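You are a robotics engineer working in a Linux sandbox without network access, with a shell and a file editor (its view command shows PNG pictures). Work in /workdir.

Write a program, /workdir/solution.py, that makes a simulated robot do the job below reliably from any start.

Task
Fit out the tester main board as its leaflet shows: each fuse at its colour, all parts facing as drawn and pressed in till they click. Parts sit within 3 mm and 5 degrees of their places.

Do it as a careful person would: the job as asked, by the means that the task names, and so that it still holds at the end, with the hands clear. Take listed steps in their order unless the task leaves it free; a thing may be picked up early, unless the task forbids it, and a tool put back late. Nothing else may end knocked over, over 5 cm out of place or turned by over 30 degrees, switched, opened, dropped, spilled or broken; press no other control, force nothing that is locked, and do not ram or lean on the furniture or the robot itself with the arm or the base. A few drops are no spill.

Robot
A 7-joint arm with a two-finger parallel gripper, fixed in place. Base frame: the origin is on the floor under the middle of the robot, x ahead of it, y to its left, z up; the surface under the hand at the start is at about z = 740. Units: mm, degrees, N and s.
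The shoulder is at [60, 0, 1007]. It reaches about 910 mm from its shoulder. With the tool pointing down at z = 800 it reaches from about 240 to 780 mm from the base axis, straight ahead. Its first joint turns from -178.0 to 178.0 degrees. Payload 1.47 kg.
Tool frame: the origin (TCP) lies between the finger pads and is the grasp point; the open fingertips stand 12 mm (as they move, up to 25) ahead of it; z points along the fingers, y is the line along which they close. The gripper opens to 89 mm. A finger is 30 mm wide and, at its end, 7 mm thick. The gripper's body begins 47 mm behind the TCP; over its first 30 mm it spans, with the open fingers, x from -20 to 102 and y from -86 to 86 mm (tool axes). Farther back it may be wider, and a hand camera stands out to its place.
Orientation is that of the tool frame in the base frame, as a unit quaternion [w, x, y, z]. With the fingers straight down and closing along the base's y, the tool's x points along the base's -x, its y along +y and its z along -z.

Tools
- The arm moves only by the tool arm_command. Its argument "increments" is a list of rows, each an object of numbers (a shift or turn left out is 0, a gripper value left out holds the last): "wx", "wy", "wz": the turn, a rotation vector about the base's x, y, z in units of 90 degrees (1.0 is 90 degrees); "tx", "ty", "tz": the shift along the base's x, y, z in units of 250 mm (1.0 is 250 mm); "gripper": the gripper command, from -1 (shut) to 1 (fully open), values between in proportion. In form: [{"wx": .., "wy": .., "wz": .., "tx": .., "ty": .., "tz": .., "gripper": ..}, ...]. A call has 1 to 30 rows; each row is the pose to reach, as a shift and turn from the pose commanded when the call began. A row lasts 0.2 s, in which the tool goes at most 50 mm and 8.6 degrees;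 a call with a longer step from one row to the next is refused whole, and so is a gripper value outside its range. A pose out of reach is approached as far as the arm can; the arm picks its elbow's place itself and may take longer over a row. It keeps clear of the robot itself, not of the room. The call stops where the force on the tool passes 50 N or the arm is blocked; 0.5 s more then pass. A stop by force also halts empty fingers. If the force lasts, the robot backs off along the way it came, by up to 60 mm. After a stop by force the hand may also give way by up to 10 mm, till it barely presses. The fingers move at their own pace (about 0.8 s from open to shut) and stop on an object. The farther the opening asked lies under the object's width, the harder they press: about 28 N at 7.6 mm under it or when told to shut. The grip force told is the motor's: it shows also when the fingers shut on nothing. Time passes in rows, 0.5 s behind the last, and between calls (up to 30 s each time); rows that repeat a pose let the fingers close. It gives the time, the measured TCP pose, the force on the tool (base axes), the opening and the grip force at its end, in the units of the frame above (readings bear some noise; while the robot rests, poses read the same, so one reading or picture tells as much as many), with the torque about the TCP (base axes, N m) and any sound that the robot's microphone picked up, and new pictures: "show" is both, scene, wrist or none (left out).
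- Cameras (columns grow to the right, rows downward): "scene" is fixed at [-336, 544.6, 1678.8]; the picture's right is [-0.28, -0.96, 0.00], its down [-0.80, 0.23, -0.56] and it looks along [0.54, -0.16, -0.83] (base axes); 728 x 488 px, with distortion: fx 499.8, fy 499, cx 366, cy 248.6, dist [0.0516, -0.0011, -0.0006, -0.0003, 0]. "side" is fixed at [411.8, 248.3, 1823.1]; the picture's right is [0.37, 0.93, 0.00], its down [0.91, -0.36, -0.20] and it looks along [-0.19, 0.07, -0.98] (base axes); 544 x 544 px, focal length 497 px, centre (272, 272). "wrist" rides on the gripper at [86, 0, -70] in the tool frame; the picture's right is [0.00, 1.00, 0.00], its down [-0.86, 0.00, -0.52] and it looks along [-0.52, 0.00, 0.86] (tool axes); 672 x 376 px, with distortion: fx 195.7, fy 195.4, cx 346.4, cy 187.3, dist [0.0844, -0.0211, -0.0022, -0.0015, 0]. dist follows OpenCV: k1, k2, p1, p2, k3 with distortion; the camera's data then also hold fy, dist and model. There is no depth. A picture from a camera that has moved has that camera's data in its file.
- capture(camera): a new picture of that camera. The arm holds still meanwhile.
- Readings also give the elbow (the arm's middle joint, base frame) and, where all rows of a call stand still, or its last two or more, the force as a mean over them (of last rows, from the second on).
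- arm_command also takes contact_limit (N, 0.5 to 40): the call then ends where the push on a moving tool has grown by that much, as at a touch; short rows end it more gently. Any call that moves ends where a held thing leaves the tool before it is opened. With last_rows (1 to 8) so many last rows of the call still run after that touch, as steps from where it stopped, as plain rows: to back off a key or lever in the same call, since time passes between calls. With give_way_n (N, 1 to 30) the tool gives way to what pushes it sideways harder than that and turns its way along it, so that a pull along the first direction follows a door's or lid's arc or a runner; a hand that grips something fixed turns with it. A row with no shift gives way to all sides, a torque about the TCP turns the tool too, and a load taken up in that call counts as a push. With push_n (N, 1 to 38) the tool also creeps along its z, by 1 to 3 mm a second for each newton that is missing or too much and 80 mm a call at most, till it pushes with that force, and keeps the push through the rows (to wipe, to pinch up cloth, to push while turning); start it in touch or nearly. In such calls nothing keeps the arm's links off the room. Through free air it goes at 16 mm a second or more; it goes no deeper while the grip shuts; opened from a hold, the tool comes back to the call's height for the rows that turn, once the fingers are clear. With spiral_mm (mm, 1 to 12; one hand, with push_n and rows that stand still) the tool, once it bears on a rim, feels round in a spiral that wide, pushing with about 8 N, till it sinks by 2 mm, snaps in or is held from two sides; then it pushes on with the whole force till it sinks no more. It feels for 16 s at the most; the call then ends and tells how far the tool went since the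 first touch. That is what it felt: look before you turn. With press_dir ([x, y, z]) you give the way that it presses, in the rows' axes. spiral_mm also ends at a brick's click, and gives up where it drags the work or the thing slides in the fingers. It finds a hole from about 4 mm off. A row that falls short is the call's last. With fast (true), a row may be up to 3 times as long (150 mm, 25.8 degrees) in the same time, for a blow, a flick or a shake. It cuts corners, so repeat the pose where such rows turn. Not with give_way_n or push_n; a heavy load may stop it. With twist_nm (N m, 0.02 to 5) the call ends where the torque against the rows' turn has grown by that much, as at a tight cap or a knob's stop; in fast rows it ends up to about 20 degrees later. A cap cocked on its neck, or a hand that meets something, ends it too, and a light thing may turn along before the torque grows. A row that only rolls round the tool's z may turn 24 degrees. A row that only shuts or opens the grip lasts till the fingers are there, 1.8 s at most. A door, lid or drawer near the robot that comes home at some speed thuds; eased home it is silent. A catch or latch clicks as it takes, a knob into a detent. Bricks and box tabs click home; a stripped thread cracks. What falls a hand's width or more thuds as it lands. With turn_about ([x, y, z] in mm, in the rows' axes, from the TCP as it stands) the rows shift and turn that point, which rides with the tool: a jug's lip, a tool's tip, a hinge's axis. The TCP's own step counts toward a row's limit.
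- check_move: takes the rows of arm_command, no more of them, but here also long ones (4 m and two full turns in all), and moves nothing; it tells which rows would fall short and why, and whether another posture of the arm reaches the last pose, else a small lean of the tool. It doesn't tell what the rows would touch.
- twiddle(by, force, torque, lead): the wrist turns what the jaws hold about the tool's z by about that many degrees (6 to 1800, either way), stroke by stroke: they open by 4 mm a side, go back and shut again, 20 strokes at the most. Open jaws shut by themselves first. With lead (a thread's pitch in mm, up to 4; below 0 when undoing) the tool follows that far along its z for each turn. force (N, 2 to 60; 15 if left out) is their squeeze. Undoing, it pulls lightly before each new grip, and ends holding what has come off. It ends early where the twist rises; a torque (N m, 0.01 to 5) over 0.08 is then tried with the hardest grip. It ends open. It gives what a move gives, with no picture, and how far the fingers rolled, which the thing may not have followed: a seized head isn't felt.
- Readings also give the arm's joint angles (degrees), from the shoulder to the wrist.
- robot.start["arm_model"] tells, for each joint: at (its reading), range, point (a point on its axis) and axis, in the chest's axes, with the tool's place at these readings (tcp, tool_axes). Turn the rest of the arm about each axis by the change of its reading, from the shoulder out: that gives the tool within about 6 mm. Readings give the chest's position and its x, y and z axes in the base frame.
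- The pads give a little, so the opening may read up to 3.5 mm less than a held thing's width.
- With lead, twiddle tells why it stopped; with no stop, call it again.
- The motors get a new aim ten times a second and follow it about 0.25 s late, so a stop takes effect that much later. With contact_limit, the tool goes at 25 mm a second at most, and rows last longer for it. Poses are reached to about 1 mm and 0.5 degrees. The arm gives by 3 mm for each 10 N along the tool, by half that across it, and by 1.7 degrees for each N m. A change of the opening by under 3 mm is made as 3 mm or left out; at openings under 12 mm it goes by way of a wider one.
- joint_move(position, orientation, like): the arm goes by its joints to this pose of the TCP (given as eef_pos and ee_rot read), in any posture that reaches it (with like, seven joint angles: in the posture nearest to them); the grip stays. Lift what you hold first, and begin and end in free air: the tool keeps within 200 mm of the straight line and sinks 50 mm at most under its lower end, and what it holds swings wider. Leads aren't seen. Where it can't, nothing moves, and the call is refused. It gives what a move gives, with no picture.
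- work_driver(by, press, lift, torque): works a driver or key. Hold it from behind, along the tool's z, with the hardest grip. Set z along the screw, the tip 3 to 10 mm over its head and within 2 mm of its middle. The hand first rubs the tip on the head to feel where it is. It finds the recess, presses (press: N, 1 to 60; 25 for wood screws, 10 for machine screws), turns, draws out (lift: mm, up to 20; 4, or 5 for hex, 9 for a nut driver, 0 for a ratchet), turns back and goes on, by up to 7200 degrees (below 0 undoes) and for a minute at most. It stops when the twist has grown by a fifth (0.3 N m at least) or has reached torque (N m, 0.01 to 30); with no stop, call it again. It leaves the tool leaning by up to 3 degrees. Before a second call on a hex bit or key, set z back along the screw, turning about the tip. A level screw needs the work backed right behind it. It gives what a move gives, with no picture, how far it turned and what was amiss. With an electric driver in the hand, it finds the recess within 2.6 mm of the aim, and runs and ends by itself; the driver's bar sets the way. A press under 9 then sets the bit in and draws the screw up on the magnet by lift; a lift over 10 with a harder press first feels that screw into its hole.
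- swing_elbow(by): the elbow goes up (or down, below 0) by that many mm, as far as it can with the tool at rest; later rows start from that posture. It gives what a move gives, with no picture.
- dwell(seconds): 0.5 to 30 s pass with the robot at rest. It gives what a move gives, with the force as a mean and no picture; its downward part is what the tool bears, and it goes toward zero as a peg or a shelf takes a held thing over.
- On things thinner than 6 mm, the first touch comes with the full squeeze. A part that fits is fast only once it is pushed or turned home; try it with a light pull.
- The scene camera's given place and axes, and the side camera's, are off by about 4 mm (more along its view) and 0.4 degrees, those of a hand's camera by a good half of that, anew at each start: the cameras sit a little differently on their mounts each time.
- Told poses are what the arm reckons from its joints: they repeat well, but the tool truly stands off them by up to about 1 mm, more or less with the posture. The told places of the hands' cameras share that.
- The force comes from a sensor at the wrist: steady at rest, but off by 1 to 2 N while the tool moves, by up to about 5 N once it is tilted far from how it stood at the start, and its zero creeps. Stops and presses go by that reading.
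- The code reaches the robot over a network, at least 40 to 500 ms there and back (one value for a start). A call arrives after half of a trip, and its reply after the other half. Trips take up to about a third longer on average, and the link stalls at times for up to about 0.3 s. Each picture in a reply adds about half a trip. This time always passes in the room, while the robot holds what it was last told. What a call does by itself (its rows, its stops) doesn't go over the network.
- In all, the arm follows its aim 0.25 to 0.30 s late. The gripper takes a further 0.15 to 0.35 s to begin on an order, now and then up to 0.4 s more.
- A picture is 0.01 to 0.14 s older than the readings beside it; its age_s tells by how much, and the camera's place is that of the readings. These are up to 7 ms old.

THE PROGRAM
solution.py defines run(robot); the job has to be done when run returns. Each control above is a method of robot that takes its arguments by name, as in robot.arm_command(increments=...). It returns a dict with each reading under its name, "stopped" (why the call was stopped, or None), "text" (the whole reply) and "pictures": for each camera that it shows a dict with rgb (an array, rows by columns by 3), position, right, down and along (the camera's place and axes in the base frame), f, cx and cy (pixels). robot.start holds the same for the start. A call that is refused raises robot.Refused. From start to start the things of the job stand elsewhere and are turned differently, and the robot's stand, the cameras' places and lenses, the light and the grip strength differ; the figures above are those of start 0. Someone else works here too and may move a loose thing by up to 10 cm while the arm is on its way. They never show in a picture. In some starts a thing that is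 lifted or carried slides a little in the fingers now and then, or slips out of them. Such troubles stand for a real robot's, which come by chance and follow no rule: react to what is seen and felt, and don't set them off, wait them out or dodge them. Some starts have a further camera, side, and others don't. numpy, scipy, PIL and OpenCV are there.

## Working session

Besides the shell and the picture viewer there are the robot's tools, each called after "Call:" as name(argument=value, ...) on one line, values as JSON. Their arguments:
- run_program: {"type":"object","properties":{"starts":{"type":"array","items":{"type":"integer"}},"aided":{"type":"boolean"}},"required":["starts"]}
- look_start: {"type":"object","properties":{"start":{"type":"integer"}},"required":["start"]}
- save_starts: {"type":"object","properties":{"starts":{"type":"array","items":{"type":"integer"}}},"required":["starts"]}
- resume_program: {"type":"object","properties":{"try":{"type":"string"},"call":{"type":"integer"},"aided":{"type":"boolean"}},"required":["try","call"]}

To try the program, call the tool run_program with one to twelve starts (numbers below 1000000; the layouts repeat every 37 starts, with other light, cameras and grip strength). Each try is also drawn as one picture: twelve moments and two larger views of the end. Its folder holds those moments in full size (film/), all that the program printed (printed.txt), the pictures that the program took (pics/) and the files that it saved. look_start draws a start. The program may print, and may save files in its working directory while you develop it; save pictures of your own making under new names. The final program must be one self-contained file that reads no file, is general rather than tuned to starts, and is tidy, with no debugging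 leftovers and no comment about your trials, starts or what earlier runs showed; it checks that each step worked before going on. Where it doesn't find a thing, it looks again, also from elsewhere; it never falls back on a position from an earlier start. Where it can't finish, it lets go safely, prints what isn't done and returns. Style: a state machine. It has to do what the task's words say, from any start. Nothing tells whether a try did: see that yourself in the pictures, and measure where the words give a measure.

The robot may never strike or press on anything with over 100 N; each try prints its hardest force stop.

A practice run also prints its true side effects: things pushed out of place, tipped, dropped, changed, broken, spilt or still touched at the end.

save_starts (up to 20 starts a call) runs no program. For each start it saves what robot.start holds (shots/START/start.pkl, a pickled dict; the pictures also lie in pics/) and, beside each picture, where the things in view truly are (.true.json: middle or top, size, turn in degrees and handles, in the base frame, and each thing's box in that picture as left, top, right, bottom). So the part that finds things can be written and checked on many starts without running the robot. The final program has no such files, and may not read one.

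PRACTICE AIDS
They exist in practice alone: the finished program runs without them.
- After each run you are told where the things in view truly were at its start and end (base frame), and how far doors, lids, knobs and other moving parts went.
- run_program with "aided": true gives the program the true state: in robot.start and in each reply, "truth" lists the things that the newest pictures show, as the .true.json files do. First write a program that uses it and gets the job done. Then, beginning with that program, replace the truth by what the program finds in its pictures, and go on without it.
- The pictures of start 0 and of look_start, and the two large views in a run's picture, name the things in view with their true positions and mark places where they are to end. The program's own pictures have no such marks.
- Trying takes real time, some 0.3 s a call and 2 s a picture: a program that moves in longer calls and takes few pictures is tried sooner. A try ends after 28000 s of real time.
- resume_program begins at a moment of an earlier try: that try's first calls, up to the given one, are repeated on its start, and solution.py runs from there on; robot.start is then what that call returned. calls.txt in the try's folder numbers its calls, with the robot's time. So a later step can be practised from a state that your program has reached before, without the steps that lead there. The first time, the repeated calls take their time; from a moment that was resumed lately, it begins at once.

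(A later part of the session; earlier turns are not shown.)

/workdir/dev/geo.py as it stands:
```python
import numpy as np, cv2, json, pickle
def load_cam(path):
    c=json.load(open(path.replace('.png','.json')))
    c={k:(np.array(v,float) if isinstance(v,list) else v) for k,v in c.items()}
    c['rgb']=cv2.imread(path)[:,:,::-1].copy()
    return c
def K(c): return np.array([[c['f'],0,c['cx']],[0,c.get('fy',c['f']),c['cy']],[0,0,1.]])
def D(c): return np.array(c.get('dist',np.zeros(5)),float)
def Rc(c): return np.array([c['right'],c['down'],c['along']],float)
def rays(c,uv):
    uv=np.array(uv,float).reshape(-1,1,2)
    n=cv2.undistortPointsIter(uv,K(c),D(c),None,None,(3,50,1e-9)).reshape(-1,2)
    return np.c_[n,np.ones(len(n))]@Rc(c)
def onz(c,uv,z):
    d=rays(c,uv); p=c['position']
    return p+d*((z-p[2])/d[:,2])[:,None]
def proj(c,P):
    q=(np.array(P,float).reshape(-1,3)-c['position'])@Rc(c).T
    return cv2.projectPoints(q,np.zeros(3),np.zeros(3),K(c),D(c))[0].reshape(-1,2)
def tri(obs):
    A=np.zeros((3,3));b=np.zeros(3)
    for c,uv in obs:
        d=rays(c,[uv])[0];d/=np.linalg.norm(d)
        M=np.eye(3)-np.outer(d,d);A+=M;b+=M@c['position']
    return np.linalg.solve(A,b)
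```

```bash
cd /workdir; cat dev/mot.py dev/phys.py dev/core0.py; cat solution.py
```

```text
import numpy as np, cv2, pickle, os
from scipy.spatial.transform import Rotation as Rot
def quat_R(q): return Rot.from_quat([q[1],q[2],q[3],q[0]]).as_matrix()
def Rz(a): return Rot.from_euler('z',a,degrees=True).as_matrix()
def Ry(a): return Rot.from_euler('y',a,degrees=True).as_matrix()
def Rx(a): return Rot.from_euler('x',a,degrees=True).as_matrix()
DOWN=np.diag([-1.,1,-1])
CAM=np.array([86,0,-70.])
class Arm:
    def __init__(s,robot):
        s.r=robot; s.last=robot.start
        s.p=np.array(s.last['eef_pos'],float); s.R=quat_R(s.last['ee_rot']); s.n=0
    def move(s,p=None,R=None,grip=None,step=45,turn=8,hold=0,**kw):
        p=s.p if p is None else np.array(p,float); R=s.R if R is None else R
        while True:
            d=p-s.p; w=Rot.from_matrix(R@s.R.T).as_rotvec(degrees=True)
            n=int(max(1,np.ceil(np.linalg.norm(d)/step),np.ceil(np.linalg.norm(w)/turn)))
            m=min(n,30-hold)
            rows=[]
            for i in list(range(1,m+1))+[m]*hold:
                f=i/n
                row=dict(zip(('tx','ty','tz','wx','wy','wz'),map(float,np.r_[d*f/250,w*f/90])))
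                if grip is not None: row['gripper']=grip
                rows.append(row)
            k=dict(kw)
            if m<n: k.pop('show',None)
            s.last=s.r.arm_command(increments=rows,**k)
            s.p=s.p+d*m/n; s.R=Rot.from_rotvec(w*m/n,degrees=True).as_matrix()@s.R
            err=np.linalg.norm(np.array(s.last['eef_pos'])-s.p)
            if s.last['stopped'] or err>3:
                print('STOP',s.last['stopped'],round(err,1))
                s.p=np.array(s.last['eef_pos'],float); s.R=quat_R(s.last['ee_rot'])
                return s.last
            if m==n: return s.last
    def cam_to(s,c,R,**kw):
        return s.move(np.array(c)-R@CAM,R,**kw)
class Kin:
    def __init__(s,start):
        m=start['arm_model']; s.at=np.array(m['at']); s.lim=np.array(m['range'])
        o=np.array(start['chest position']); A=np.array(start['chest axes']).T
        s.pt=np.array(m['point'])@A.T+o; s.ax=np.array(m['axis'])@A.T; s.ax/=np.linalg.norm(s.ax,axis=1)[:,None]
        s.tcp=A@np.array(m['tcp'])+o; s.R=A@np.array(m['tool_axes']).T
    def fk(s,q):
        R=np.eye(3);t=np.zeros(3);P=[];A=[]
        for i in range(7):
            P.append(R@s.pt[i]+t);A.append(R@s.ax[i])
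            r=Rot.from_rotvec(s.ax[i]*(q[i]-s.at[i]),degrees=True).as_matrix()
            t=t+R@(s.pt[i]-r@s.pt[i]);R=R@r
        return R@s.tcp+t,R@s.R,np.array(P),np.array(A)
    def ik(s,p,R,q0,rest=None):
        q=np.array(q0,float)
        for it in range(100):
            t,r,P,A=s.fk(q)
            e=np.r_[(p-t)/300,Rot.from_matrix(R@r.T).as_rotvec()]
            J=np.vstack([np.cross(A,t-P).T/300,A.T])
            Ji=J.T@np.linalg.inv(J@J.T+1e-4*np.eye(6))
            dq=Ji@e
            if rest is not None and it<60: dq+=(np.eye(7)-Ji@J)@np.radians(rest-q)*0.2
            dq=np.degrees(dq); dq*=min(1,15/abs(dq).max())
            q=np.clip(q+dq,s.lim[:,0],s.lim[:,1])
            if np.linalg.norm(e)<1e-4 and (rest is None or it>60): return q
        return None
def R_quat(R):
    q=Rot.from_matrix(R).as_quat(); return [float(q[3]),*map(float,q[:3])]
def jmove(a,k,p,R,minz=880,verbose=False):
    robot=a.r; p=np.array(p,float)
    q=np.array(a.last['joint angles']); best=None
    az=np.degrees(np.arctan2(p[1],p[0]-60))
    for sw in (0,-40,40):
      for j7 in (-120,0,120):
        q0=np.array([az+sw,10,-sw,110,0,60,j7])
        s=k.ik(p,R,q0,q0)
        if s is not None and (k.fk(s)[2][4][2]>minz):
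            c=np.abs(s-q)[:6].sum()*.2+np.abs(s-q0)[:6].sum()+max(0,abs(s[6])-160)*5
            if best is None or c<best[0]: best=(c,s)
    if best is None: print('no ik'); return False
    try: r=robot.joint_move(position=list(map(float,p)),orientation=R_quat(R),like=list(map(float,best[1])))
    except robot.Refused as e: print('refused',e); return False
    a.last=r; a.p=np.array(p,float); a.R=R
    if verbose or r['stopped']: print('jm',best[1],r['joint angles'],r['stopped'])
    return True
from mot import *
np.set_printoptions(precision=2,suppress=True)
Z=np.array([0,0,1.])
def tip(w): return 12+np.sqrt(55**2-(w/2-8.9)**2)-42.04
def gcmd(w): return float(np.clip(w/44.4-1,-1,1))
class T:
    def __init__(s,robot,board):
        s.a=Arm(robot); s.k=Kin(robot.start); s.r=robot; s.B=Rz(board[3]); s.O=np.array(board[:3]); s.log=[]
    def shot(s,tag):
        r=s.a.move(show='wrist',hold=1); c=r['pictures']['wrist']
        s.log.append(dict(tag=tag,p=r['eef_pos'],q=r['ee_rot'],w=r['grip_width'],pic=c)); pickle.dump(s.log,open('log.pkl','wb'))
        return c['position']-s.a.R@[85.5,0,-70.35]
    def hover(s,p,R,grip=None):
        s.a.move([*s.a.p[:2],max(s.a.p[2],p[2],860)])
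        assert jmove(s.a,s.k,[*p[:2],max(p[2],860)],R,minz=830); s.a.p=np.array(s.a.last['eef_pos']); s.a.move(p,grip=grip,hold=2)
        s.off=s.shot('hover')-s.a.p; print('off',s.off,np.array(s.a.last['eef_pos'])-s.a.p,s.a.last['joint angles'])
    def go(s,p,**k): return s.a.move(np.array(p)-s.off,**k)
    def show(s,tag):
        r=s.a.last; extra=[l for l in r['text'].split('\n') if l.split(':')[0] not in ('time','mean force','eef_pos','ee_rot','contact_force','torque','grip_width','grasp_force','joint angles','elbow','chest position','chest axes') and not l.startswith('joints allow')]
        print(tag,s.B.T@(np.array(r['eef_pos'])-s.O),'F',s.B.T@r['contact_force'],'w',r['grip_width'],r['grasp_force'],'t',r['time'],extra)
    def rows(s,d,n,hold=0,**k):
        rows=[dict(zip(('tx','ty','tz'),map(float,np.array(d)*min(i+1,n)/n/250))) for i in range(n+hold)]
        s.a.last=s.r.arm_command(increments=rows,**k)
        s.a.p=np.array(s.a.last['eef_pos']) if s.a.last['stopped'] or 'push_n' in k else s.a.p+d
def exact(t,p,n=3):
    a=t.a
    for i in range(n):
        e=np.array(p)-t.off-a.last['eef_pos']
        if np.linalg.norm(e[:2])<.25 and abs(e[2])<.6: break
        t.rows(e,int(np.linalg.norm(e)/20)+1,hold=1); t.show('  ex')
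    a.p=np.array(a.last['eef_pos'])
"""dev fitter: boxes with free dimensions"""
import numpy as np, cv2, pickle, itertools
from scipy.spatial.transform import Rotation as Rot
from scipy.optimize import least_squares
from geo import load_cam
from mot import quat_R,Rz,Rx,Ry
def rv(w): return cv2.Rodrigues(np.array(w,float))[0]
class V:
    def __init__(s,pic):
        s.rgb=pic['rgb'].astype(np.float32); s.pic=pic
        U,_,W=np.linalg.svd(np.array([pic['right'],pic['down'],pic['along']]).T); s.R0=U@W; s.p0=np.array(pic['position'],float)
        s.f=np.array([pic['f'],pic.get('fy',pic['f'])]); s.c=np.array([pic['cx'],pic['cy']]); s.d=np.array(pic.get('dist',np.zeros(5)))
        s.set(np.zeros(6))
    def set(s,m,e=np.zeros(6)):
        s.p=s.p0+s.R0@m[:3]+e[:3]; s.R=rv(np.radians(e[3:]))@s.R0@rv(np.radians(m[3:]))
    def proj(s,P):
        q=(P-s.p)@s.R; z=np.maximum(q[:,2],1); x=np.clip(q[:,0]/z,-2,2); y=np.clip(q[:,1]/z,-2,2); r=np.minimum(x*x+y*y,3.5)
        k=1+r*(s.d[0]+r*s.d[1])
        return np.c_[x*k+2*s.d[2]*x*y+s.d[3]*(r+2*x*x),y*k+s.d[2]*(r+2*y*y)+2*s.d[3]*x*y]*s.f+s.c
def cast(B,o,d):
    inv=1/np.where(np.abs(d)<1e-9,1e-9,d)
    a=(B[None,:,0::2]-o)*inv[:,None]; b=(B[None,:,1::2]-o)*inv[:,None]
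    n=np.minimum(a,b); t0=n.max(2); t1=np.maximum(a,b).min(2)
    t=np.where((t0<=t1)&(t0>0),t0,np.inf); i=t.argmin(1); k=np.arange(len(d))
    return t[k,i],np.where(np.isfinite(t[k,i]),i,-1),n[k,i].argmax(1)
def samples(B,step=1.5,skip=()):
    out=[]
    for i,b in enumerate(B):
        if i in skip: continue
        sz=b[1::2]-b[0::2]
        for ax in range(3):
            if sz[ax]<3: continue
            n=max(1,int((sz[ax]-2)/step)); o=[a for a in range(3) if a!=ax]
            for c in itertools.product((0,1),repeat=2):
                if any(sz[a]<.2 and cc==0 for a,cc in zip(o,c)): continue
                for t in (np.arange(n)+.5)/n:
                    f=np.zeros(3); f[o]=c; f[ax]=(1+t*(sz[ax]-2))/sz[ax]; out.append((i,ax,*f))
    out=np.array(out); return out[:,0].astype(int),out[:,1].astype(int),out[:,2:]
def pts(B,S): return B[S[0]][:,0::2]*(1-S[2])+B[S[0]][:,1::2]*S[2]
def fingers_mask(v,w=88.8):
    m=np.zeros(v.rgb.shape[:2],np.uint8)
    cv2.fillPoly(m,[np.array([[0,376],[90,370],[160,295],[195,270],[240,212],[275,212],[283,255],[265,300],[235,335],[460,335],[430,290],[412,250],[420,212],[455,212],[500,270],[545,300],[620,370],[672,376]])],1)
    return m
def measure(v,B,S,R,t,rad,mask=True,minmag=6):
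    P=pts(B,S); o=R.T@(v.p-t); T=np.eye(3)[S[1]]; d=P-o; dist=np.linalg.norm(d,axis=1); d/=dist[:,None]
    side=np.cross(d,T); ln=np.linalg.norm(side,axis=1); side/=ln[:,None]+1e-9
    ta,ia,fa=cast(B,o,P+side*.3-o); tb,ib,fb=cast(B,o,P-side*.3-o)
    ok=(ln>.25)&((ia==S[0])|(ib==S[0]))&((ia!=ib)|(fa!=fb))&(np.minimum(ta,tb)>1-2.5/dist)
    W=P@R.T+t; uv=v.proj(W); tt=v.proj(W+T@R.T)-uv; tt/=np.linalg.norm(tt,axis=1)[:,None]+1e-9; n=tt[:,::-1]*[1,-1]
    h,w=v.rgb.shape[:2]; ok&=(uv>6).all(1)&(uv<[w-7,h-7]).all(1)&((W-v.p)@v.R[:,2]>20)
    if mask: ok[ok]&=fingers_mask(v)[uv[ok,1].astype(int),uv[ok,0].astype(int)]==0
    i=np.flatnonzero(ok)
    if len(i)==0: return i,np.zeros((0,2)),np.zeros((0,2)),np.zeros(0),uv[i]
    s=np.arange(-rad-1,rad+1.01,.5)
    pr=0
    for a in (-1,0,1):
        g=(uv[i,None]+n[i,None]*s[None,:,None]+tt[i,None]*a).astype(np.float32)
        pr=pr+cv2.remap(v.rgb,g[...,0],g[...,1],cv2.INTER_CUBIC)/3
    g=np.linalg.norm(pr[:,2:]-pr[:,:-2],axis=2); s=s[1:-1]
    pk=(g[:,1:-1]>=g[:,:-2])&(g[:,1:-1]>=g[:,2:])
    j=(pk*g[:,1:-1]*np.exp(-.5*(s[1:-1]/rad*1.5)**2)).argmax(1)+1; k=np.arange(len(i))
    a,b,c=g[k,j-1],g[k,j],g[k,j+1]; off=s[j]+.25*(a-c)/np.minimum(a-2*b+c,-1e-6)
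    good=pk.any(1)&(b>minmag)
    return i[good],(uv[i]+n[i]*off[:,None])[good],n[i][good],np.minimum(b[good]/25,1),uv[i]
def overlay(v,B,S,R,t,box=None,k=3):
    i,q,n,w,uv=measure(v,B,S,R,t,2)
    im=cv2.resize((255*(v.rgb/255)**.7).astype(np.uint8),None,fx=k,fy=k,interpolation=cv2.INTER_CUBIC)
    for p in uv: cv2.circle(im,tuple(np.round(((p+.5)*k-.5)*16).astype(int)),10,(255,0,255),-1,cv2.LINE_AA,4)
    return im
def gn(res,x,scale,nd,it=3):
    """IRLS Gauss-Newton; the last nd residuals are priors"""
    for _ in range(it):
        r=res(x); J=np.stack([(res(x+np.eye(len(x))[i]*1e-3)-r)/1e-3 for i in range(len(x))],1)
        dx=np.zeros(len(x))
        for _ in range(5):
            w=1/(1+((r+J@dx)/scale)**2); w[len(r)-nd:]=1
            dx=-np.linalg.solve(J.T@(J*w[:,None])+1e-6*np.eye(len(x)),J.T@(w*r))
        x=x+dx
    return x,np.median(np.abs(res(x)))
import sys,time; sys.path.insert(0,'/workdir/dev')
from phys import *
def run(robot):
    t=T(robot,[258.73,427.25,754.07,-45.0]); a=t.a
    for P,yaw,x,mode in (([226.25,290.8,740],120.2,4,'plain'),([479,163,740],-102,60,'spiral'),([549,242,740],73,-108,'scan')):
        P=np.array(P); R=Rz(yaw+90)@DOWN
        t.hover(P+Z*100,R,gcmd(50)); t.go(P+Z*(13+tip(30)),step=20,hold=1); t.show('down')
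        a.move(grip=-1,hold=1); t.go(P+Z*100)
        R=Rz(45)@DOWN; S=t.O+t.B@[x,58,8.5]
        t.hover(S+Z*70,R)
        z0=13+tip(30)
        if mode=='plain':
            exact(t,S+Z*(z0+2)); t.shot('above')
            for i in range(7): t.rows(-Z*2,2,hold=1); t.show('push')
        if mode=='spiral':
            exact(t,S+Z*(z0+2)+t.B@[1.5,1.5,0]); t.shot('above')
            t.rows(Z*0,5,push_n=25,spiral_mm=3); t.show('spiral')
            t.rows(Z*0,8,push_n=30); t.show('push')
        if mode=='scan':
            exact(t,S+Z*(z0+2)+t.B@[0,-2.5,0]); t.shot('above')
            t.rows(-Z*3.5,3,hold=1); t.show('push')
            for i in range(12): t.rows(t.B@[0,.5,0],1,hold=1); t.show('scan')
            for i in range(6): t.rows(-Z*2,2,hold=1); t.show('push')
        t.shot('in')
        a.p=np.array(a.last['eef_pos']); a.move(grip=gcmd(45),hold=1); t.show('open'); t.rows(Z*50,4); a.p=np.array(a.last['eef_pos']); t.shot('after')
```

View /workdir/start0/pics/000_side.png

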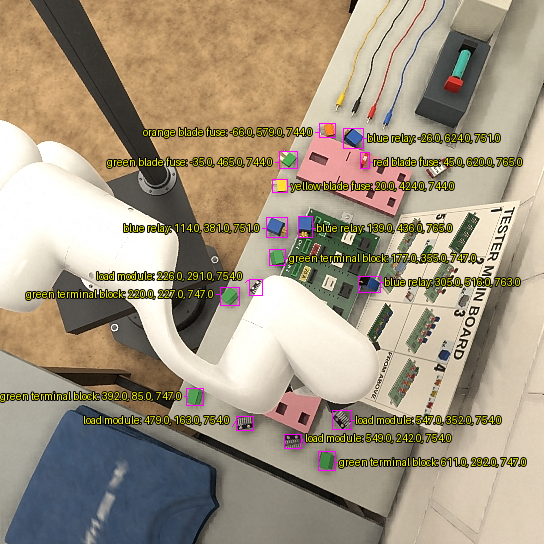

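```bash
cd /workdir; cat dev/geo.py dev/crops.py dev/orth.py dev/fitboard.py dev/fitparts.py; ls runs/004_start0 runs/004_start0/pics runs/005_start0/pics shots/3; python3 -c "
import json
d=json.load(open('shots/3/pics/000_side.true.json')) if __import__('os').path.exists('shots/3/pics/000_side.true.json') else None
print(str(d)[:1500])"
```

```text
import numpy as np, cv2, json, pickle
def load_cam(path):
    c=json.load(open(path.replace('.png','.json')))
    c={k:(np.array(v,float) if isinstance(v,list) else v) for k,v in c.items()}
    c['rgb']=cv2.imread(path)[:,:,::-1].copy()
    return c
def K(c): return np.array([[c['f'],0,c['cx']],[0,c.get('fy',c['f']),c['cy']],[0,0,1.]])
def D(c): return np.array(c.get('dist',np.zeros(5)),float)
def Rc(c): return np.array([c['right'],c['down'],c['along']],float)
def rays(c,uv):
    uv=np.array(uv,float).reshape(-1,1,2)
    n=cv2.undistortPointsIter(uv,K(c),D(c),None,None,(3,50,1e-9)).reshape(-1,2)
    return np.c_[n,np.ones(len(n))]@Rc(c)
def onz(c,uv,z):
    d=rays(c,uv); p=c['position']
    return p+d*((z-p[2])/d[:,2])[:,None]
def proj(c,P):
    q=(np.array(P,float).reshape(-1,3)-c['position'])@Rc(c).T
    return cv2.projectPoints(q,np.zeros(3),np.zeros(3),K(c),D(c))[0].reshape(-1,2)
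def tri(obs):
    A=np.zeros((3,3));b=np.zeros(3)
    for c,uv in obs:
        d=rays(c,[uv])[0];d/=np.linalg.norm(d)
        M=np.eye(3)-np.outer(d,d);A+=M;b+=M@c['position']
    return np.linalg.solve(A,b)
from geo import *
import glob
def crop(c,P,half=32,size=420):
    """virtual pinhole view aimed at P, z up"""
    d=np.array(P,float)-c['position']; r=np.linalg.norm(d); d/=r
    x=np.cross(d,[0,0,1.]); 
    x=x/np.linalg.norm(x) if np.linalg.norm(x)>.15 else -c['right']+d*(c['right']@d)
    x/=np.linalg.norm(x); y=np.cross(d,x)
    v=dict(position=c['position'],right=x,down=y,along=d,f=size/2*r/half,cx=size/2-.5,cy=size/2-.5)
    g=np.stack(np.meshgrid(np.arange(size),np.arange(size)),-1).reshape(-1,2)
    D_=np.c_[(g-v['cx'])/v['f'],np.ones(len(g))]@Rc(v)
    uv=proj(c,c['position']+D_*100).reshape(size,size,2).astype(np.float32)
    v['rgb']=cv2.remap(c['rgb'],uv[...,0],uv[...,1],cv2.INTER_CUBIC)
    return v
def sheet(ims,n,path):
    ims=list(ims)
    while len(ims)%n: ims.append(np.zeros_like(ims[0]))
    cv2.imwrite(path,np.vstack([np.hstack(ims[i:i+n]) for i in range(0,len(ims),n)])[...,::-1])
if __name__=='__main__':
    f=sorted(glob.glob('../runs/005_start0/pics/*wrist.png'))[1:]
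    Ps=[[226,291,754],[114,381,751],[177,355,747],[20,424,744]]
    ims=[crop(load_cam(x),Ps[i//6],30,400)['rgb'] for i,x in enumerate(f)]
    sheet(ims[:12],3,'/tmp/a.png'); sheet(ims[12:],3,'/tmp/b.png')
from crops import *
def ortho(c,O,yaw,x0,x1,y0,y1,z,s,gam=.7):
    u=np.array([np.cos(np.radians(yaw)),np.sin(np.radians(yaw)),0]); v=np.array([-u[1],u[0],0])
    X,Y=np.meshgrid(x0+(np.arange(int((x1-x0)*s))+.5)/s,y1-(np.arange(int((y1-y0)*s))+.5)/s)
    P=np.array([O[0],O[1],z])+X[...,None]*u+Y[...,None]*v
    uv=proj(c,P.reshape(-1,3)).reshape(*X.shape,2).astype(np.float32)
    im=cv2.remap(c['rgb'],uv[...,0],uv[...,1],cv2.INTER_CUBIC)
    return (255*(im/255.)**gam).astype(np.uint8)
def ticks(im,x0,x1,y0,y1,s,d=10):
    im=im.copy()
    for x in range(int(np.ceil(x0/d)*d),int(x1),d):
        for y in range(int(np.ceil(y0/d)*d),int(y1),d):
            cv2.circle(im,(int((x-x0)*s),int((y1-y)*s)),1,(255,0,255),-1)
        if x%(2*d)==0: cv2.putText(im,str(x),(int((x-x0)*s)-10,12),0,.4,(255,255,0))
    for y in range(int(np.ceil(y0/d)*d),int(y1),d): cv2.putText(im,str(y),(2,int((y1-y)*s)+4),0,.4,(255,255,0))
    return im
if __name__=='__main__':
    c=load_cam('../runs/004_start0/pics/019_wrist.png')
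    b=(-160,160,-90,90)
    sheet([ticks(ortho(c,(255,420),-45,*b,z,4.5),*b,4.5) for z in (754,)],1,'/tmp/a.png')
    log=pickle.load(open('../runs/007_start11/log.pkl','rb'))
    def t(a,b): return tri([(log[a[0]]['pic'],(671-a[1],375-a[2])),(log[b[0]]['pic'],(671-b[1],375-b[2]))])
    print('relay sock',t((1,1135-672,197),(3,273,567-376)),'header',t((1,1155-672,332),(3,264,706-376)),'label',t((1,1141-672,292),(3,268,666-376)),'fuse',t((1,1148-672,269),(3,271,640-376)),'mod',t((1,1121-672,166),(3,276,542-376)))
    print('foam',t((0,497,179),(3,476,517-376)), t((0,497,179),(14,958-672,1307-1128)))
from core0 import *
from crops import sheet
np.set_printoptions(precision=2,suppress=True,linewidth=160)
G=dict(W=280,H=168,x0=-108,pitch=56,ly=-36,lw=35,lh=15,ty=-58,tw=33.5,td=12.5,th=10,twi=28,tdi=7,fy=-19,fw=33,fd=12,fh=14,fsw=28,fsd=3,
 ry=21,rw=31,rd=25,rh=12,rs1=-6,rs2=6,rw1=20,rw2=12,rsd=2,my=60,mw=28,md=24,mh=9,ms1=-8,ms2=8,mw1=22,mw2=13,msd=2,cx=112,cy=11,cw=25,cd=47,ch=9,cs1=-8.5,cs2=8.5,cl1=30,cl2=40,csd=2)
def board(g):
    B=[]
    def box(x,y,w,d,z0,z1): B.append([x-w/2,x+w/2,y-d/2,y+d/2,z0,z1])
    box(0,0,g['W'],g['H'],-.1,0)
    for i in range(4):
        x=g['x0']+i*g['pitch']
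        box(x,g['ly'],g['lw'],g['lh'],0,.05)
        box(x,g['ty'],g['tw'],g['td'],0,g['th']); box(x,g['ty'],g['twi'],g['tdi'],g['th'],g['th']+.05)
        box(x,g['fy'],g['fw'],g['fd'],0,g['fh']); box(x,g['fy'],g['fsw'],g['fsd'],g['fh'],g['fh']+.05)
        for k in 'rm':
            box(x,g[k+'y'],g[k+'w'],g[k+'d'],0,g[k+'h'])
            for j in '12': box(x,g[k+'y']+g[k+'s'+j],g[k+'w'+j],g[k+'sd'],g[k+'h'],g[k+'h']+.05)
    box(g['cx'],g['cy'],g['cw'],g['cd'],0,g['ch'])
    for j in '12': box(g['cx']+g['cs'+j],g['cy'],g['csd'],g['cl'+j],g['ch'],g['ch']+.05)
    return np.array(B)

G.update({'W':279,'H':167.5,'x0':-108,'pitch':56,'ly':-36.8,'lw':34.8,'lh':14.8,'ty':-59,'tw':35,'td':12.8,'th':8,'twi':29.5,'tdi':7.5,'fy':-20.2,'fw':32,'fd':13,'fh':14.5,'fsw':27,'fsd':2.9,'ry':19,'rw':30.3,'rd':24.4,'rh':10.7,'my':58,'mw':30,'md':24,'mh':8.5,'cx':111,'cy':10,'cw':22.4,'cd':48,'ch':8.5})
keys=list(G); g0=np.array([G[k] for k in keys],float); ng=len(g0)
S=samples(board(G),3)
log=pickle.load(open('../runs/007_start11/log.pkl','rb'))
sets=[([V(e['pic']) for e in log[:10]],np.array([258.7,498.77,754.2,-45.2,-0.69,0.86,-8.33,0.09,0.04,0.23])),
([V(load_cam(f'../runs/004_start0/pics/{n:03d}_wrist.png')) for n in (1,14,15,16,18,19,20)],np.array([257,427.5,754,-45,0,0,-2,0,0,0.]))]
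if __name__=='__main__':
  for Vs,x0 in sets:
    x=np.r_[x0,g0,np.zeros(6*len(Vs))]
    def un(x):
        for i,v in enumerate(Vs): v.set(x[4:10],x[10+ng+6*i:16+ng+6*i])
        return board(dict(zip(keys,x[10:10+ng]))),Rz(x[3]),x[:3]
    for rad in (5,4,3,2.5,2,1.5,1.5)[3*(len(Vs)>8):]:
        B,R,t=un(x); M=[measure(v,B,S,R,t,rad) for v in Vs]
        def res(x):
            B,R,t=un(x); W=pts(B,S)@R.T+t
            return np.concatenate([((v.proj(W[m[0]])-m[1])*m[2]).sum(1)*m[3] for v,m in zip(Vs,M)]+[(x[10:10+ng]-g0)*(30 if rad>2.2 else .1),x[10+ng:]*np.tile([1,1,1,4,4,4],len(Vs))*2,[(x[2]-754)*3]])
        x,e=gn(res,x,rad/4,ng+6*len(Vs)+1,1)
    print(x[:10],e)
    print({k:round(float(a),2) for k,a in zip(keys,x[10:])}); print(x[10+ng:].reshape(-1,6).std(0))
from core0 import *
from crops import sheet,crop
import glob,sys
np.set_printoptions(precision=2,suppress=True,linewidth=160)
def bx(x,y,w,d,z0,z1): return [x-w/2,x+w/2,y-d/2,y+d/2,z0,z1]
def relay(g): return np.array([bx(0,0,g['w'],g['d'],0,g['b']),bx(0,0,g['w2'],g['d2'],g['b'],g['h'])]+[bx(i*g['p'],g['y1'],g['pw'],g['pt'],-g['L'],0) for i in (-1,0,1)]+[bx(i*g['p2'],g['y2'],g['pw'],g['pt'],-g['L'],0) for i in (-.5,.5)])
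def term(g): return np.array([bx(0,0,g['w'],g['d'],0,g['h']),bx(0,g['ty'],g['tw'],g['td'],-g['L'],0)])
def fuse(g): return np.array([bx(0,0,g['w'],g['d'],0,g['b']),bx(0,0,g['w2'],g['d2'],g['b'],g['h'])]+[bx(i*g['p'],0,g['pw'],g['pt'],-g['L'],0) for i in (-.5,.5)])
def mod(g): return np.array([bx(0,0,g['w'],g['d'],0,g['b'])]+[bx((i-3.5)*g['p'],g['fy'],g['ft'],g['fd'],g['b'],g['h']) for i in range(8)]+[bx(i*g['cx'],g['cy'],g['cw'],g['cw'],g['ch']-.1,g['ch']) for i in (-1,1)])
f=sorted(glob.glob('../runs/005_start0/pics/*wrist.png'))[1:]
Vs=[V(load_cam(x)) for x in f]
items=[(mod,dict(w=32,d=24,b=1.6,p=4.2,fy=-4.2,ft=1.3,fd=14.5,h=19,cx=8,cy=7.5,cw=6,ch=14),Rz(120),[226,291,754],5),
(relay,dict(w=28,d=22,b=3.5,w2=27.5,d2=21.5,h=33.5,p=6.6,p2=6.4,y1=-6,y2=6,pw=5,pt=1.2,L=8.5),Rz(-46)@Rx(90),[114,381,751],12.5),
(term,dict(w=31,d=15,h=20,ty=0,tw=28.5,td=5.5,L=8),Rz(172)@Rx(90),[177,355,747],6),
(fuse,dict(w=28.5,d=7,b=18.5,w2=29,d2=9,h=21.5,p=16,pw=8,pt=1,L=12.5),Rz(160)@Rx(87),[20,424,744],4.5)]
# start mount from the centres
m=np.zeros(6)
ims=[]
G0=[np.array(list(it[1].values()),float) for it in items]; S=[samples(it[0](it[1]),1.2) for it in items]
off=np.cumsum([6]+[6+len(g) for g in G0])
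x=np.concatenate([m]+[np.r_[np.zeros(6),g] for g in G0]+[np.zeros(6*24)])
M0=np.array([-0.42,-0.18,-1.87,-0.19,-0.12,0.06]);x[:6]=M0
def un(x):
    for i,v in enumerate(Vs): v.set(x[:6],x[off[-1]+6*i:off[-1]+6*i+6])
    o=[]
    for k,it in enumerate(items):
        y=x[off[k]:off[k+1]]; R=rv(np.radians(y[3:6]))@it[2]
        o.append((it[0](dict(zip(it[1],y[6:]))),R,np.array(it[3])+y[:3]-R[:,2]*it[4]))
    return o
for rad in (4,3,3,2.5,2,1.5,1.5):
    o=un(x); M=[measure(v,o[i//6][0],S[i//6],*o[i//6][1:],rad) for i,v in enumerate(Vs)]
    def res(x):
        o=un(x); W=[pts(B,s)@R.T+t for (B,R,t),s in zip(o,S)]
        return np.concatenate([((v.proj(W[i//6][m[0]])-m[1])*m[2]).sum(1)*m[3] for i,(v,m) in enumerate(zip(Vs,M))]+[(x[off[k]+6:off[k+1]]-G0[k])*(8 if rad>2.7 else 1) for k in range(4)]+[x[off[-1]:]*np.tile([1,1,1,10,10,10],24)*(10 if rad>2.7 else 3),(x[:6]-M0)*[3,3,3,30,30,30]])
    x,e=gn(res,x,rad/4,sum(map(len,G0))+144+6,1)
    print(rad,x[:6],e)
o=un(x)
for k,it in enumerate(items): print(x[off[k]:off[k]+6],{a:round(float(b),2) for a,b in zip(it[1],x[off[k]+6:])})
print(x[off[-1]:].reshape(-1,6).std(0))
for i,v in enumerate(Vs):
    if i%2: continue
    B,R,t=o[i//6]; im=overlay(v,B,S[i//6],R,t,k=3); c=(v.proj(np.array(items[i//6][3],float)[None])[0]*3).astype(int)
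    im=np.pad(im,((170,170),(170,170),(0,0))); ims.append(im[c[1]:c[1]+340,c[0]:c[0]+340][::-1,::-1])
sheet(ims,4,'/tmp/a.png')
runs/004_start0:
calls.txt
film
film.png
pics
printed.txt
solution.py

runs/004_start0/pics:
000_scene.json
000_scene.png
000_side.json
000_side.png
000_wrist.json
000_wrist.png
001_scene.json
001_scene.png
001_wrist.json
001_wrist.png
002_wrist.json
002_wrist.png
003_wrist.json
003_wrist.png
004_wrist.json
004_wrist.png
006_wrist.json
006_wrist.png
007_wrist.json
007_wrist.png
008_wrist.json
008_wrist.png
010_wrist.json
010_wrist.png
011_wrist.json
011_wrist.png
014_wrist.json
014_wrist.png
015_wrist.json
015_wrist.png
016_wrist.json
016_wrist.png
018_wrist.json
018_wrist.png
019_wrist.json
019_wrist.png
020_wrist.json
020_wrist.png

runs/005_start0/pics:
000_scene.json
000_scene.png
000_side.json
000_side.png
000_wrist.json
000_wrist.png
003_wrist.json
003_wrist.png
008_wrist.json
008_wrist.png
012_wrist.json
012_wrist.png
015_wrist.json
015_wrist.png
019_wrist.json
019_wrist.png
023_wrist.json
023_wrist.png
027_wrist.json
027_wrist.png
031_wrist.json
031_wrist.png
035_wrist.json
035_wrist.png
038_wrist.json
038_wrist.png
042_wrist.json
042_wrist.png
046_wrist.json
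046_wrist.png
050_wrist.json
050_wrist.png
054_wrist.json
054_wrist.png
058_wrist.json
058_wrist.png
061_wrist.json
061_wrist.png
065_wrist.json
065_wrist.png
069_wrist.json
069_wrist.png
073_wrist.json
073_wrist.png
077_wrist.json
077_wrist.png
080_wrist.json
080_wrist.png
084_wrist.json
084_wrist.png
088_wrist.json
088_wrist.png
091_wrist.json
091_wrist.png

shots/3:
pics
start.pkl
{'time_s': 0.0, 'things': [{'name': 'load module', 'centre': [627.0, 173.0, 754.0], 'size': [32.0, 24.0, 28.0], 'yaw': 14.0, 'tilt': 0, 'foot_top_z': [740.0, 768.0], 'box': [188, 409, 204, 428]}, {'name': 'load module', 'centre': [523.0, 194.0, 754.0], 'size': [32.0, 24.0, 28.0], 'yaw': -160.0, 'tilt': 0, 'foot_top_z': [740.0, 768.0], 'box': [191, 358, 208, 376]}, {'name': 'load module', 'centre': [525.0, 426.0, 768.0], 'size': [32.0, 24.0, 28.0], 'yaw': -74.0, 'tilt': 0, 'foot_top_z': [754.0, 782.0], 'box': [297, 343, 315, 360]}, {'name': 'load module', 'centre': [418.0, 281.0, 754.0], 'size': [32.0, 24.0, 28.0], 'yaw': 118.0, 'tilt': 0, 'foot_top_z': [740.0, 768.0], 'box': [223, 304, 241, 321]}, {'name': 'blue relay', 'centre': [241.0, 519.0, 751.0], 'size': [28.0, 22.0, 42.0], 'yaw': 127.0, 'tilt': 90, 'foot_top_z': [740.0, 762.0], 'box': [317, 208, 338, 229]}, {'name': 'blue relay', 'centre': [122.0, 653.0, 751.0], 'size': [28.0, 22.0, 42.0], 'yaw': -11.0, 'tilt': 90, 'foot_top_z': [740.0, 762.0], 'box': [365, 149, 385, 165]}, {'name': 'blue relay', 'centre': [526.0, 515.0, 757.0], 'size': [28.0, 22.0, 42.0], 'yaw': 47.0, 'tilt': 90, 'foot_top_z': [740.0, 773.0], 'box': [335, 334, 357, 358]}, {'name': 'blue relay', 'centre': [98.0, 564.0, 751.0], 'size': [28.0, 22.0, 42.0], 'yaw': -44.0, 'tilt': 90, 'foot_top_z': [740.0, 762.0], 'box': [324, 142, 344, 162]}, {'name': 'green blade fuse',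 'centre': [277.0, 451.0, 744.0], 'size': [29.0, 9.0, 34.0], 'yaw': -37.0, 'tilt': 87, 
```

```bash
cd /workdir/dev; python3 crops.py; python3 -c "
import cv2,numpy as np
a=cv2.imread('/tmp/a.png');b=cv2.imread('/tmp/b.png')
cv2.imwrite('/tmp/c.png',cv2.resize(np.hstack([a,b]),None,fx=.62,fy=.62,interpolation=cv2.INTER_AREA))
ims=[cv2.imread(f'../runs/004_start0/pics/{n:03d}_wrist.png') for n in (1,14,16,19)]
cv2.imwrite('/tmp/d.png',np.vstack([np.hstack(ims[:2]),np.hstack(ims[2:])]))"
```

```text
(no output)
```

View /tmp/c.png

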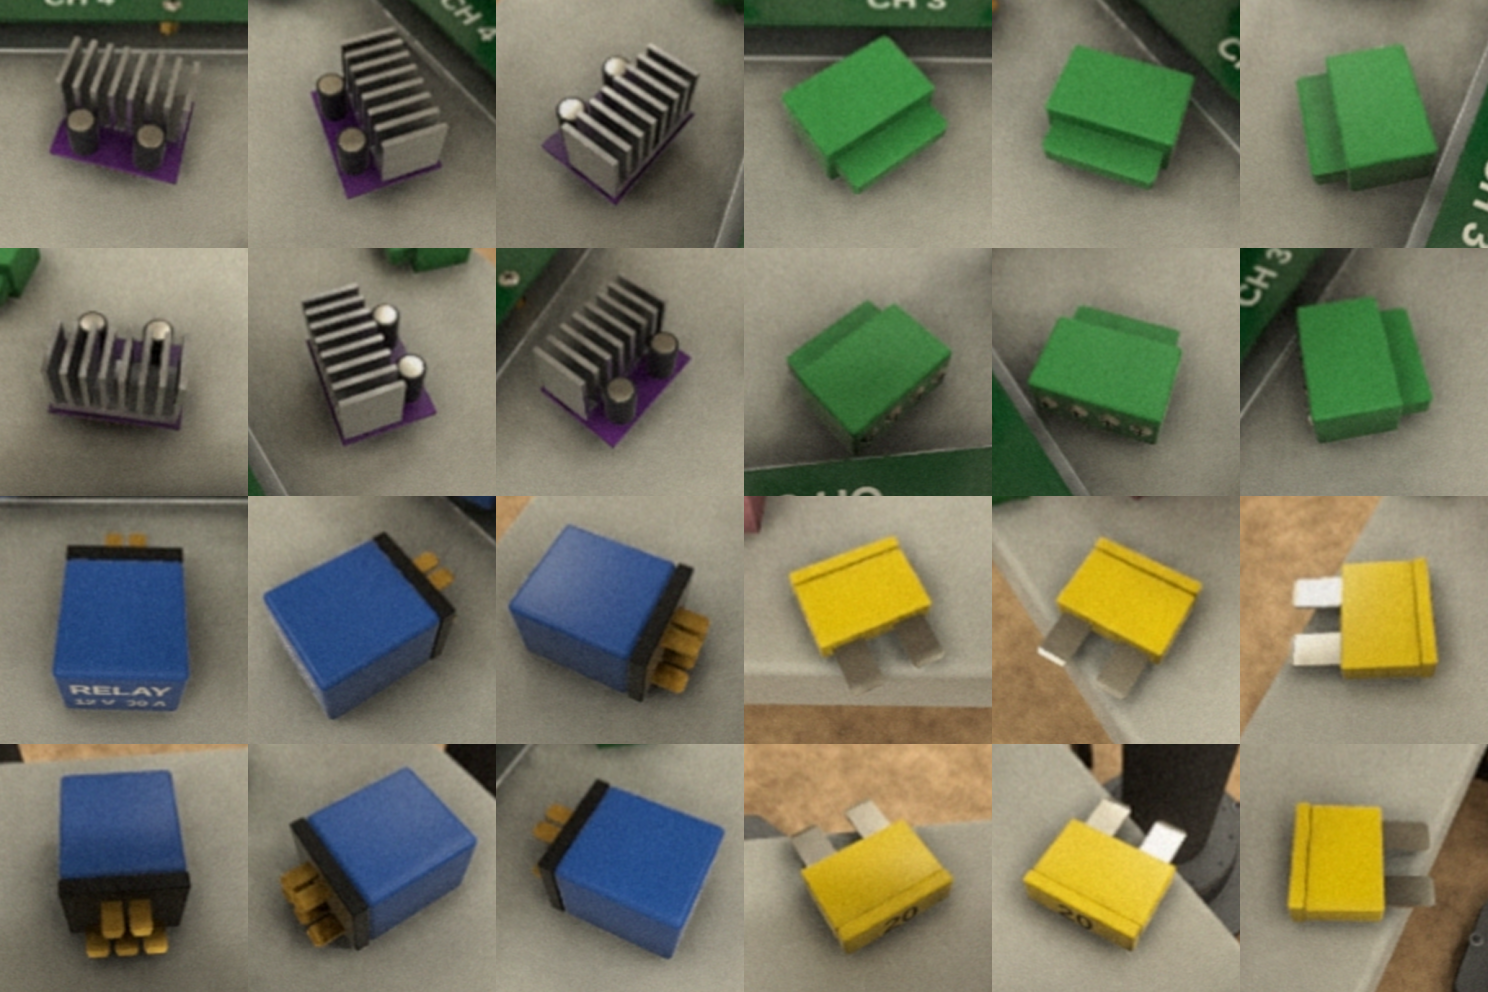

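View /tmp/d.png

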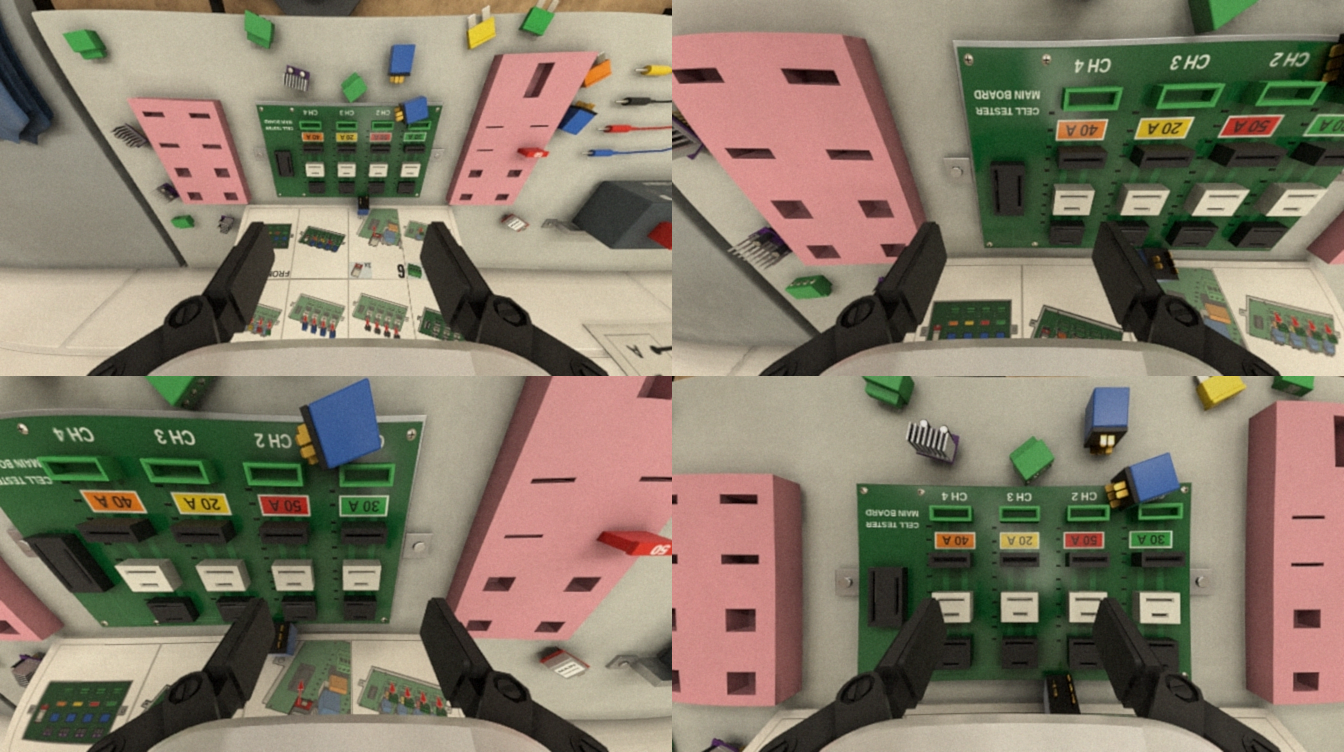

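```bash
cd /workdir; python3 -c "
import pickle,numpy as np
np.set_printoptions(precision=1,suppress=True,linewidth=150)
s=pickle.load(open('shots/0/start.pkl','rb'))
print(s.keys())
m=s['arm_model']
for k in m: print(k,np.array(m[k]).round(2).tolist() if not isinstance(m[k],str) else m[k])
print(s['text'])
for i in (1,2,5,11):
    s=pickle.load(open(f'shots/{i}/start.pkl','rb')); print(s['chest position'],s['chest axes'],s['joint angles'],s['eef_pos'],s['ee_rot'])
"; cut -c1-200 runs/009_start0/calls.txt | head -30; cat shots/0/pics/000_side.true.json | python3 -c "
import json,sys
for t in json.load(sys.stdin)['things']: print(t['name'],t['centre'],t['yaw'],t['tilt'])"
```

```text
dict_keys(['stopped', 'text', 'time', 'eef_pos', 'ee_rot', 'contact_force', 'torque', 'grip_width', 'grasp_force', 'joint angles', 'elbow', 'chest position', 'chest axes', 'pictures', 'arm_model'])
at [39.05, 1.47, 2.03, 101.69, -0.04, 76.82, -138.92]
range [[-175.0, 175.0], [-116.0, 118.0], [-175.0, 175.0], [-3.0, 181.0], [-175.0, 175.0], [-95.0, 178.0], [-175.0, 175.0]]
point [[60.0, 0.0, 0.0], [60.0, 0.0, 0.0], [65.8, 4.7, 292.9], [105.4, 39.2, 291.6], [370.1, 269.9, 289.1], [370.1, 269.9, 289.1], [427.4, 319.9, 192.1]]
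axis [[0.0, 0.0, 1.0], [-0.63, 0.78, 0.0], [0.02, 0.02, 1.0], [-0.66, 0.75, 0.0], [0.73, 0.64, -0.23], [-0.66, 0.75, 0.0], [0.0, 0.0, -1.0]]
1 0.9 s arm_command
2 5.4 s joint_move
3 6.9 s arm_command
4 8.1 s arm_command
5 10.0 s arm_command
6 11.8 s arm_command
7 13.1 s arm_command
8 14.1 s arm_command
9 18.9 s joint_move
10 20.4 s arm_command
11 21.6 s arm_command
12 23.2 s arm_command
13 24.4 s arm_command
14 25.6 s arm_command
15 26.8 s arm_command
16 28.4 s arm_command
17 29.8 s arm_command
18 31.2 s arm_command
19 32.6 s arm_command
20 34.0 s arm_command
21 35.4 s arm_command
22 36.8 s arm_command
23 38.1 s arm_command
24 40.5 s arm_command
25 42.1 s arm_command
26 43.3 s arm_command
27 44.5 s arm_command
28 46.5 s joint_move
29 47.9 s arm_command
30 49.1 s arm_command
load module [226.0, 291.0, 754.0] 120.0 0
load module [549.0, 242.0, 754.0] 73.0 0
load module [547.0, 352.0, 754.0] -160.0 0
load module [479.0, 163.0, 754.0] -102.0 0
blue relay [114.0, 381.0, 751.0] -46.0 90
blue relay [-26.0, 624.0, 751.0] 116.0 90
blue relay [305.0, 516.0, 763.0] 45.0 120
blue relay [139.0, 436.0, 765.0] -117.0 90
green blade fuse [-35.0, 465.0, 744.0] 119.0 87
red blade fuse [45.0, 620.0, 765.0] -45.0 0
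yellow blade fuse [20.0, 424.0, 744.0] 160.0 87
orange blade fuse [-66.0, 579.0, 744.0] 170.0 87
green terminal block [611.0, 292.0, 747.0] -37.0 90
green terminal block [220.0, 227.0, 747.0] -65.0 90
green terminal block [177.0, 355.0, 747.0] 172.0 90
green terminal block [392.0, 85.0, 747.0] -37.0 90Traceback (most recent call last):
  File "<string>", line 7, in <module>
    for k in m: print(k,np.array(m[k]).round(2).tolist() if not isinstance(m[k],str) else m[k])
                        ~~~~~~~~~~~~~~~~~~~~^^^
numpy._core._exceptions._UFuncOutputCastingError: Cannot cast ufunc 'multiply' output from dtype('float64') to dtype('bool') with casting rule 'same_kind'
```

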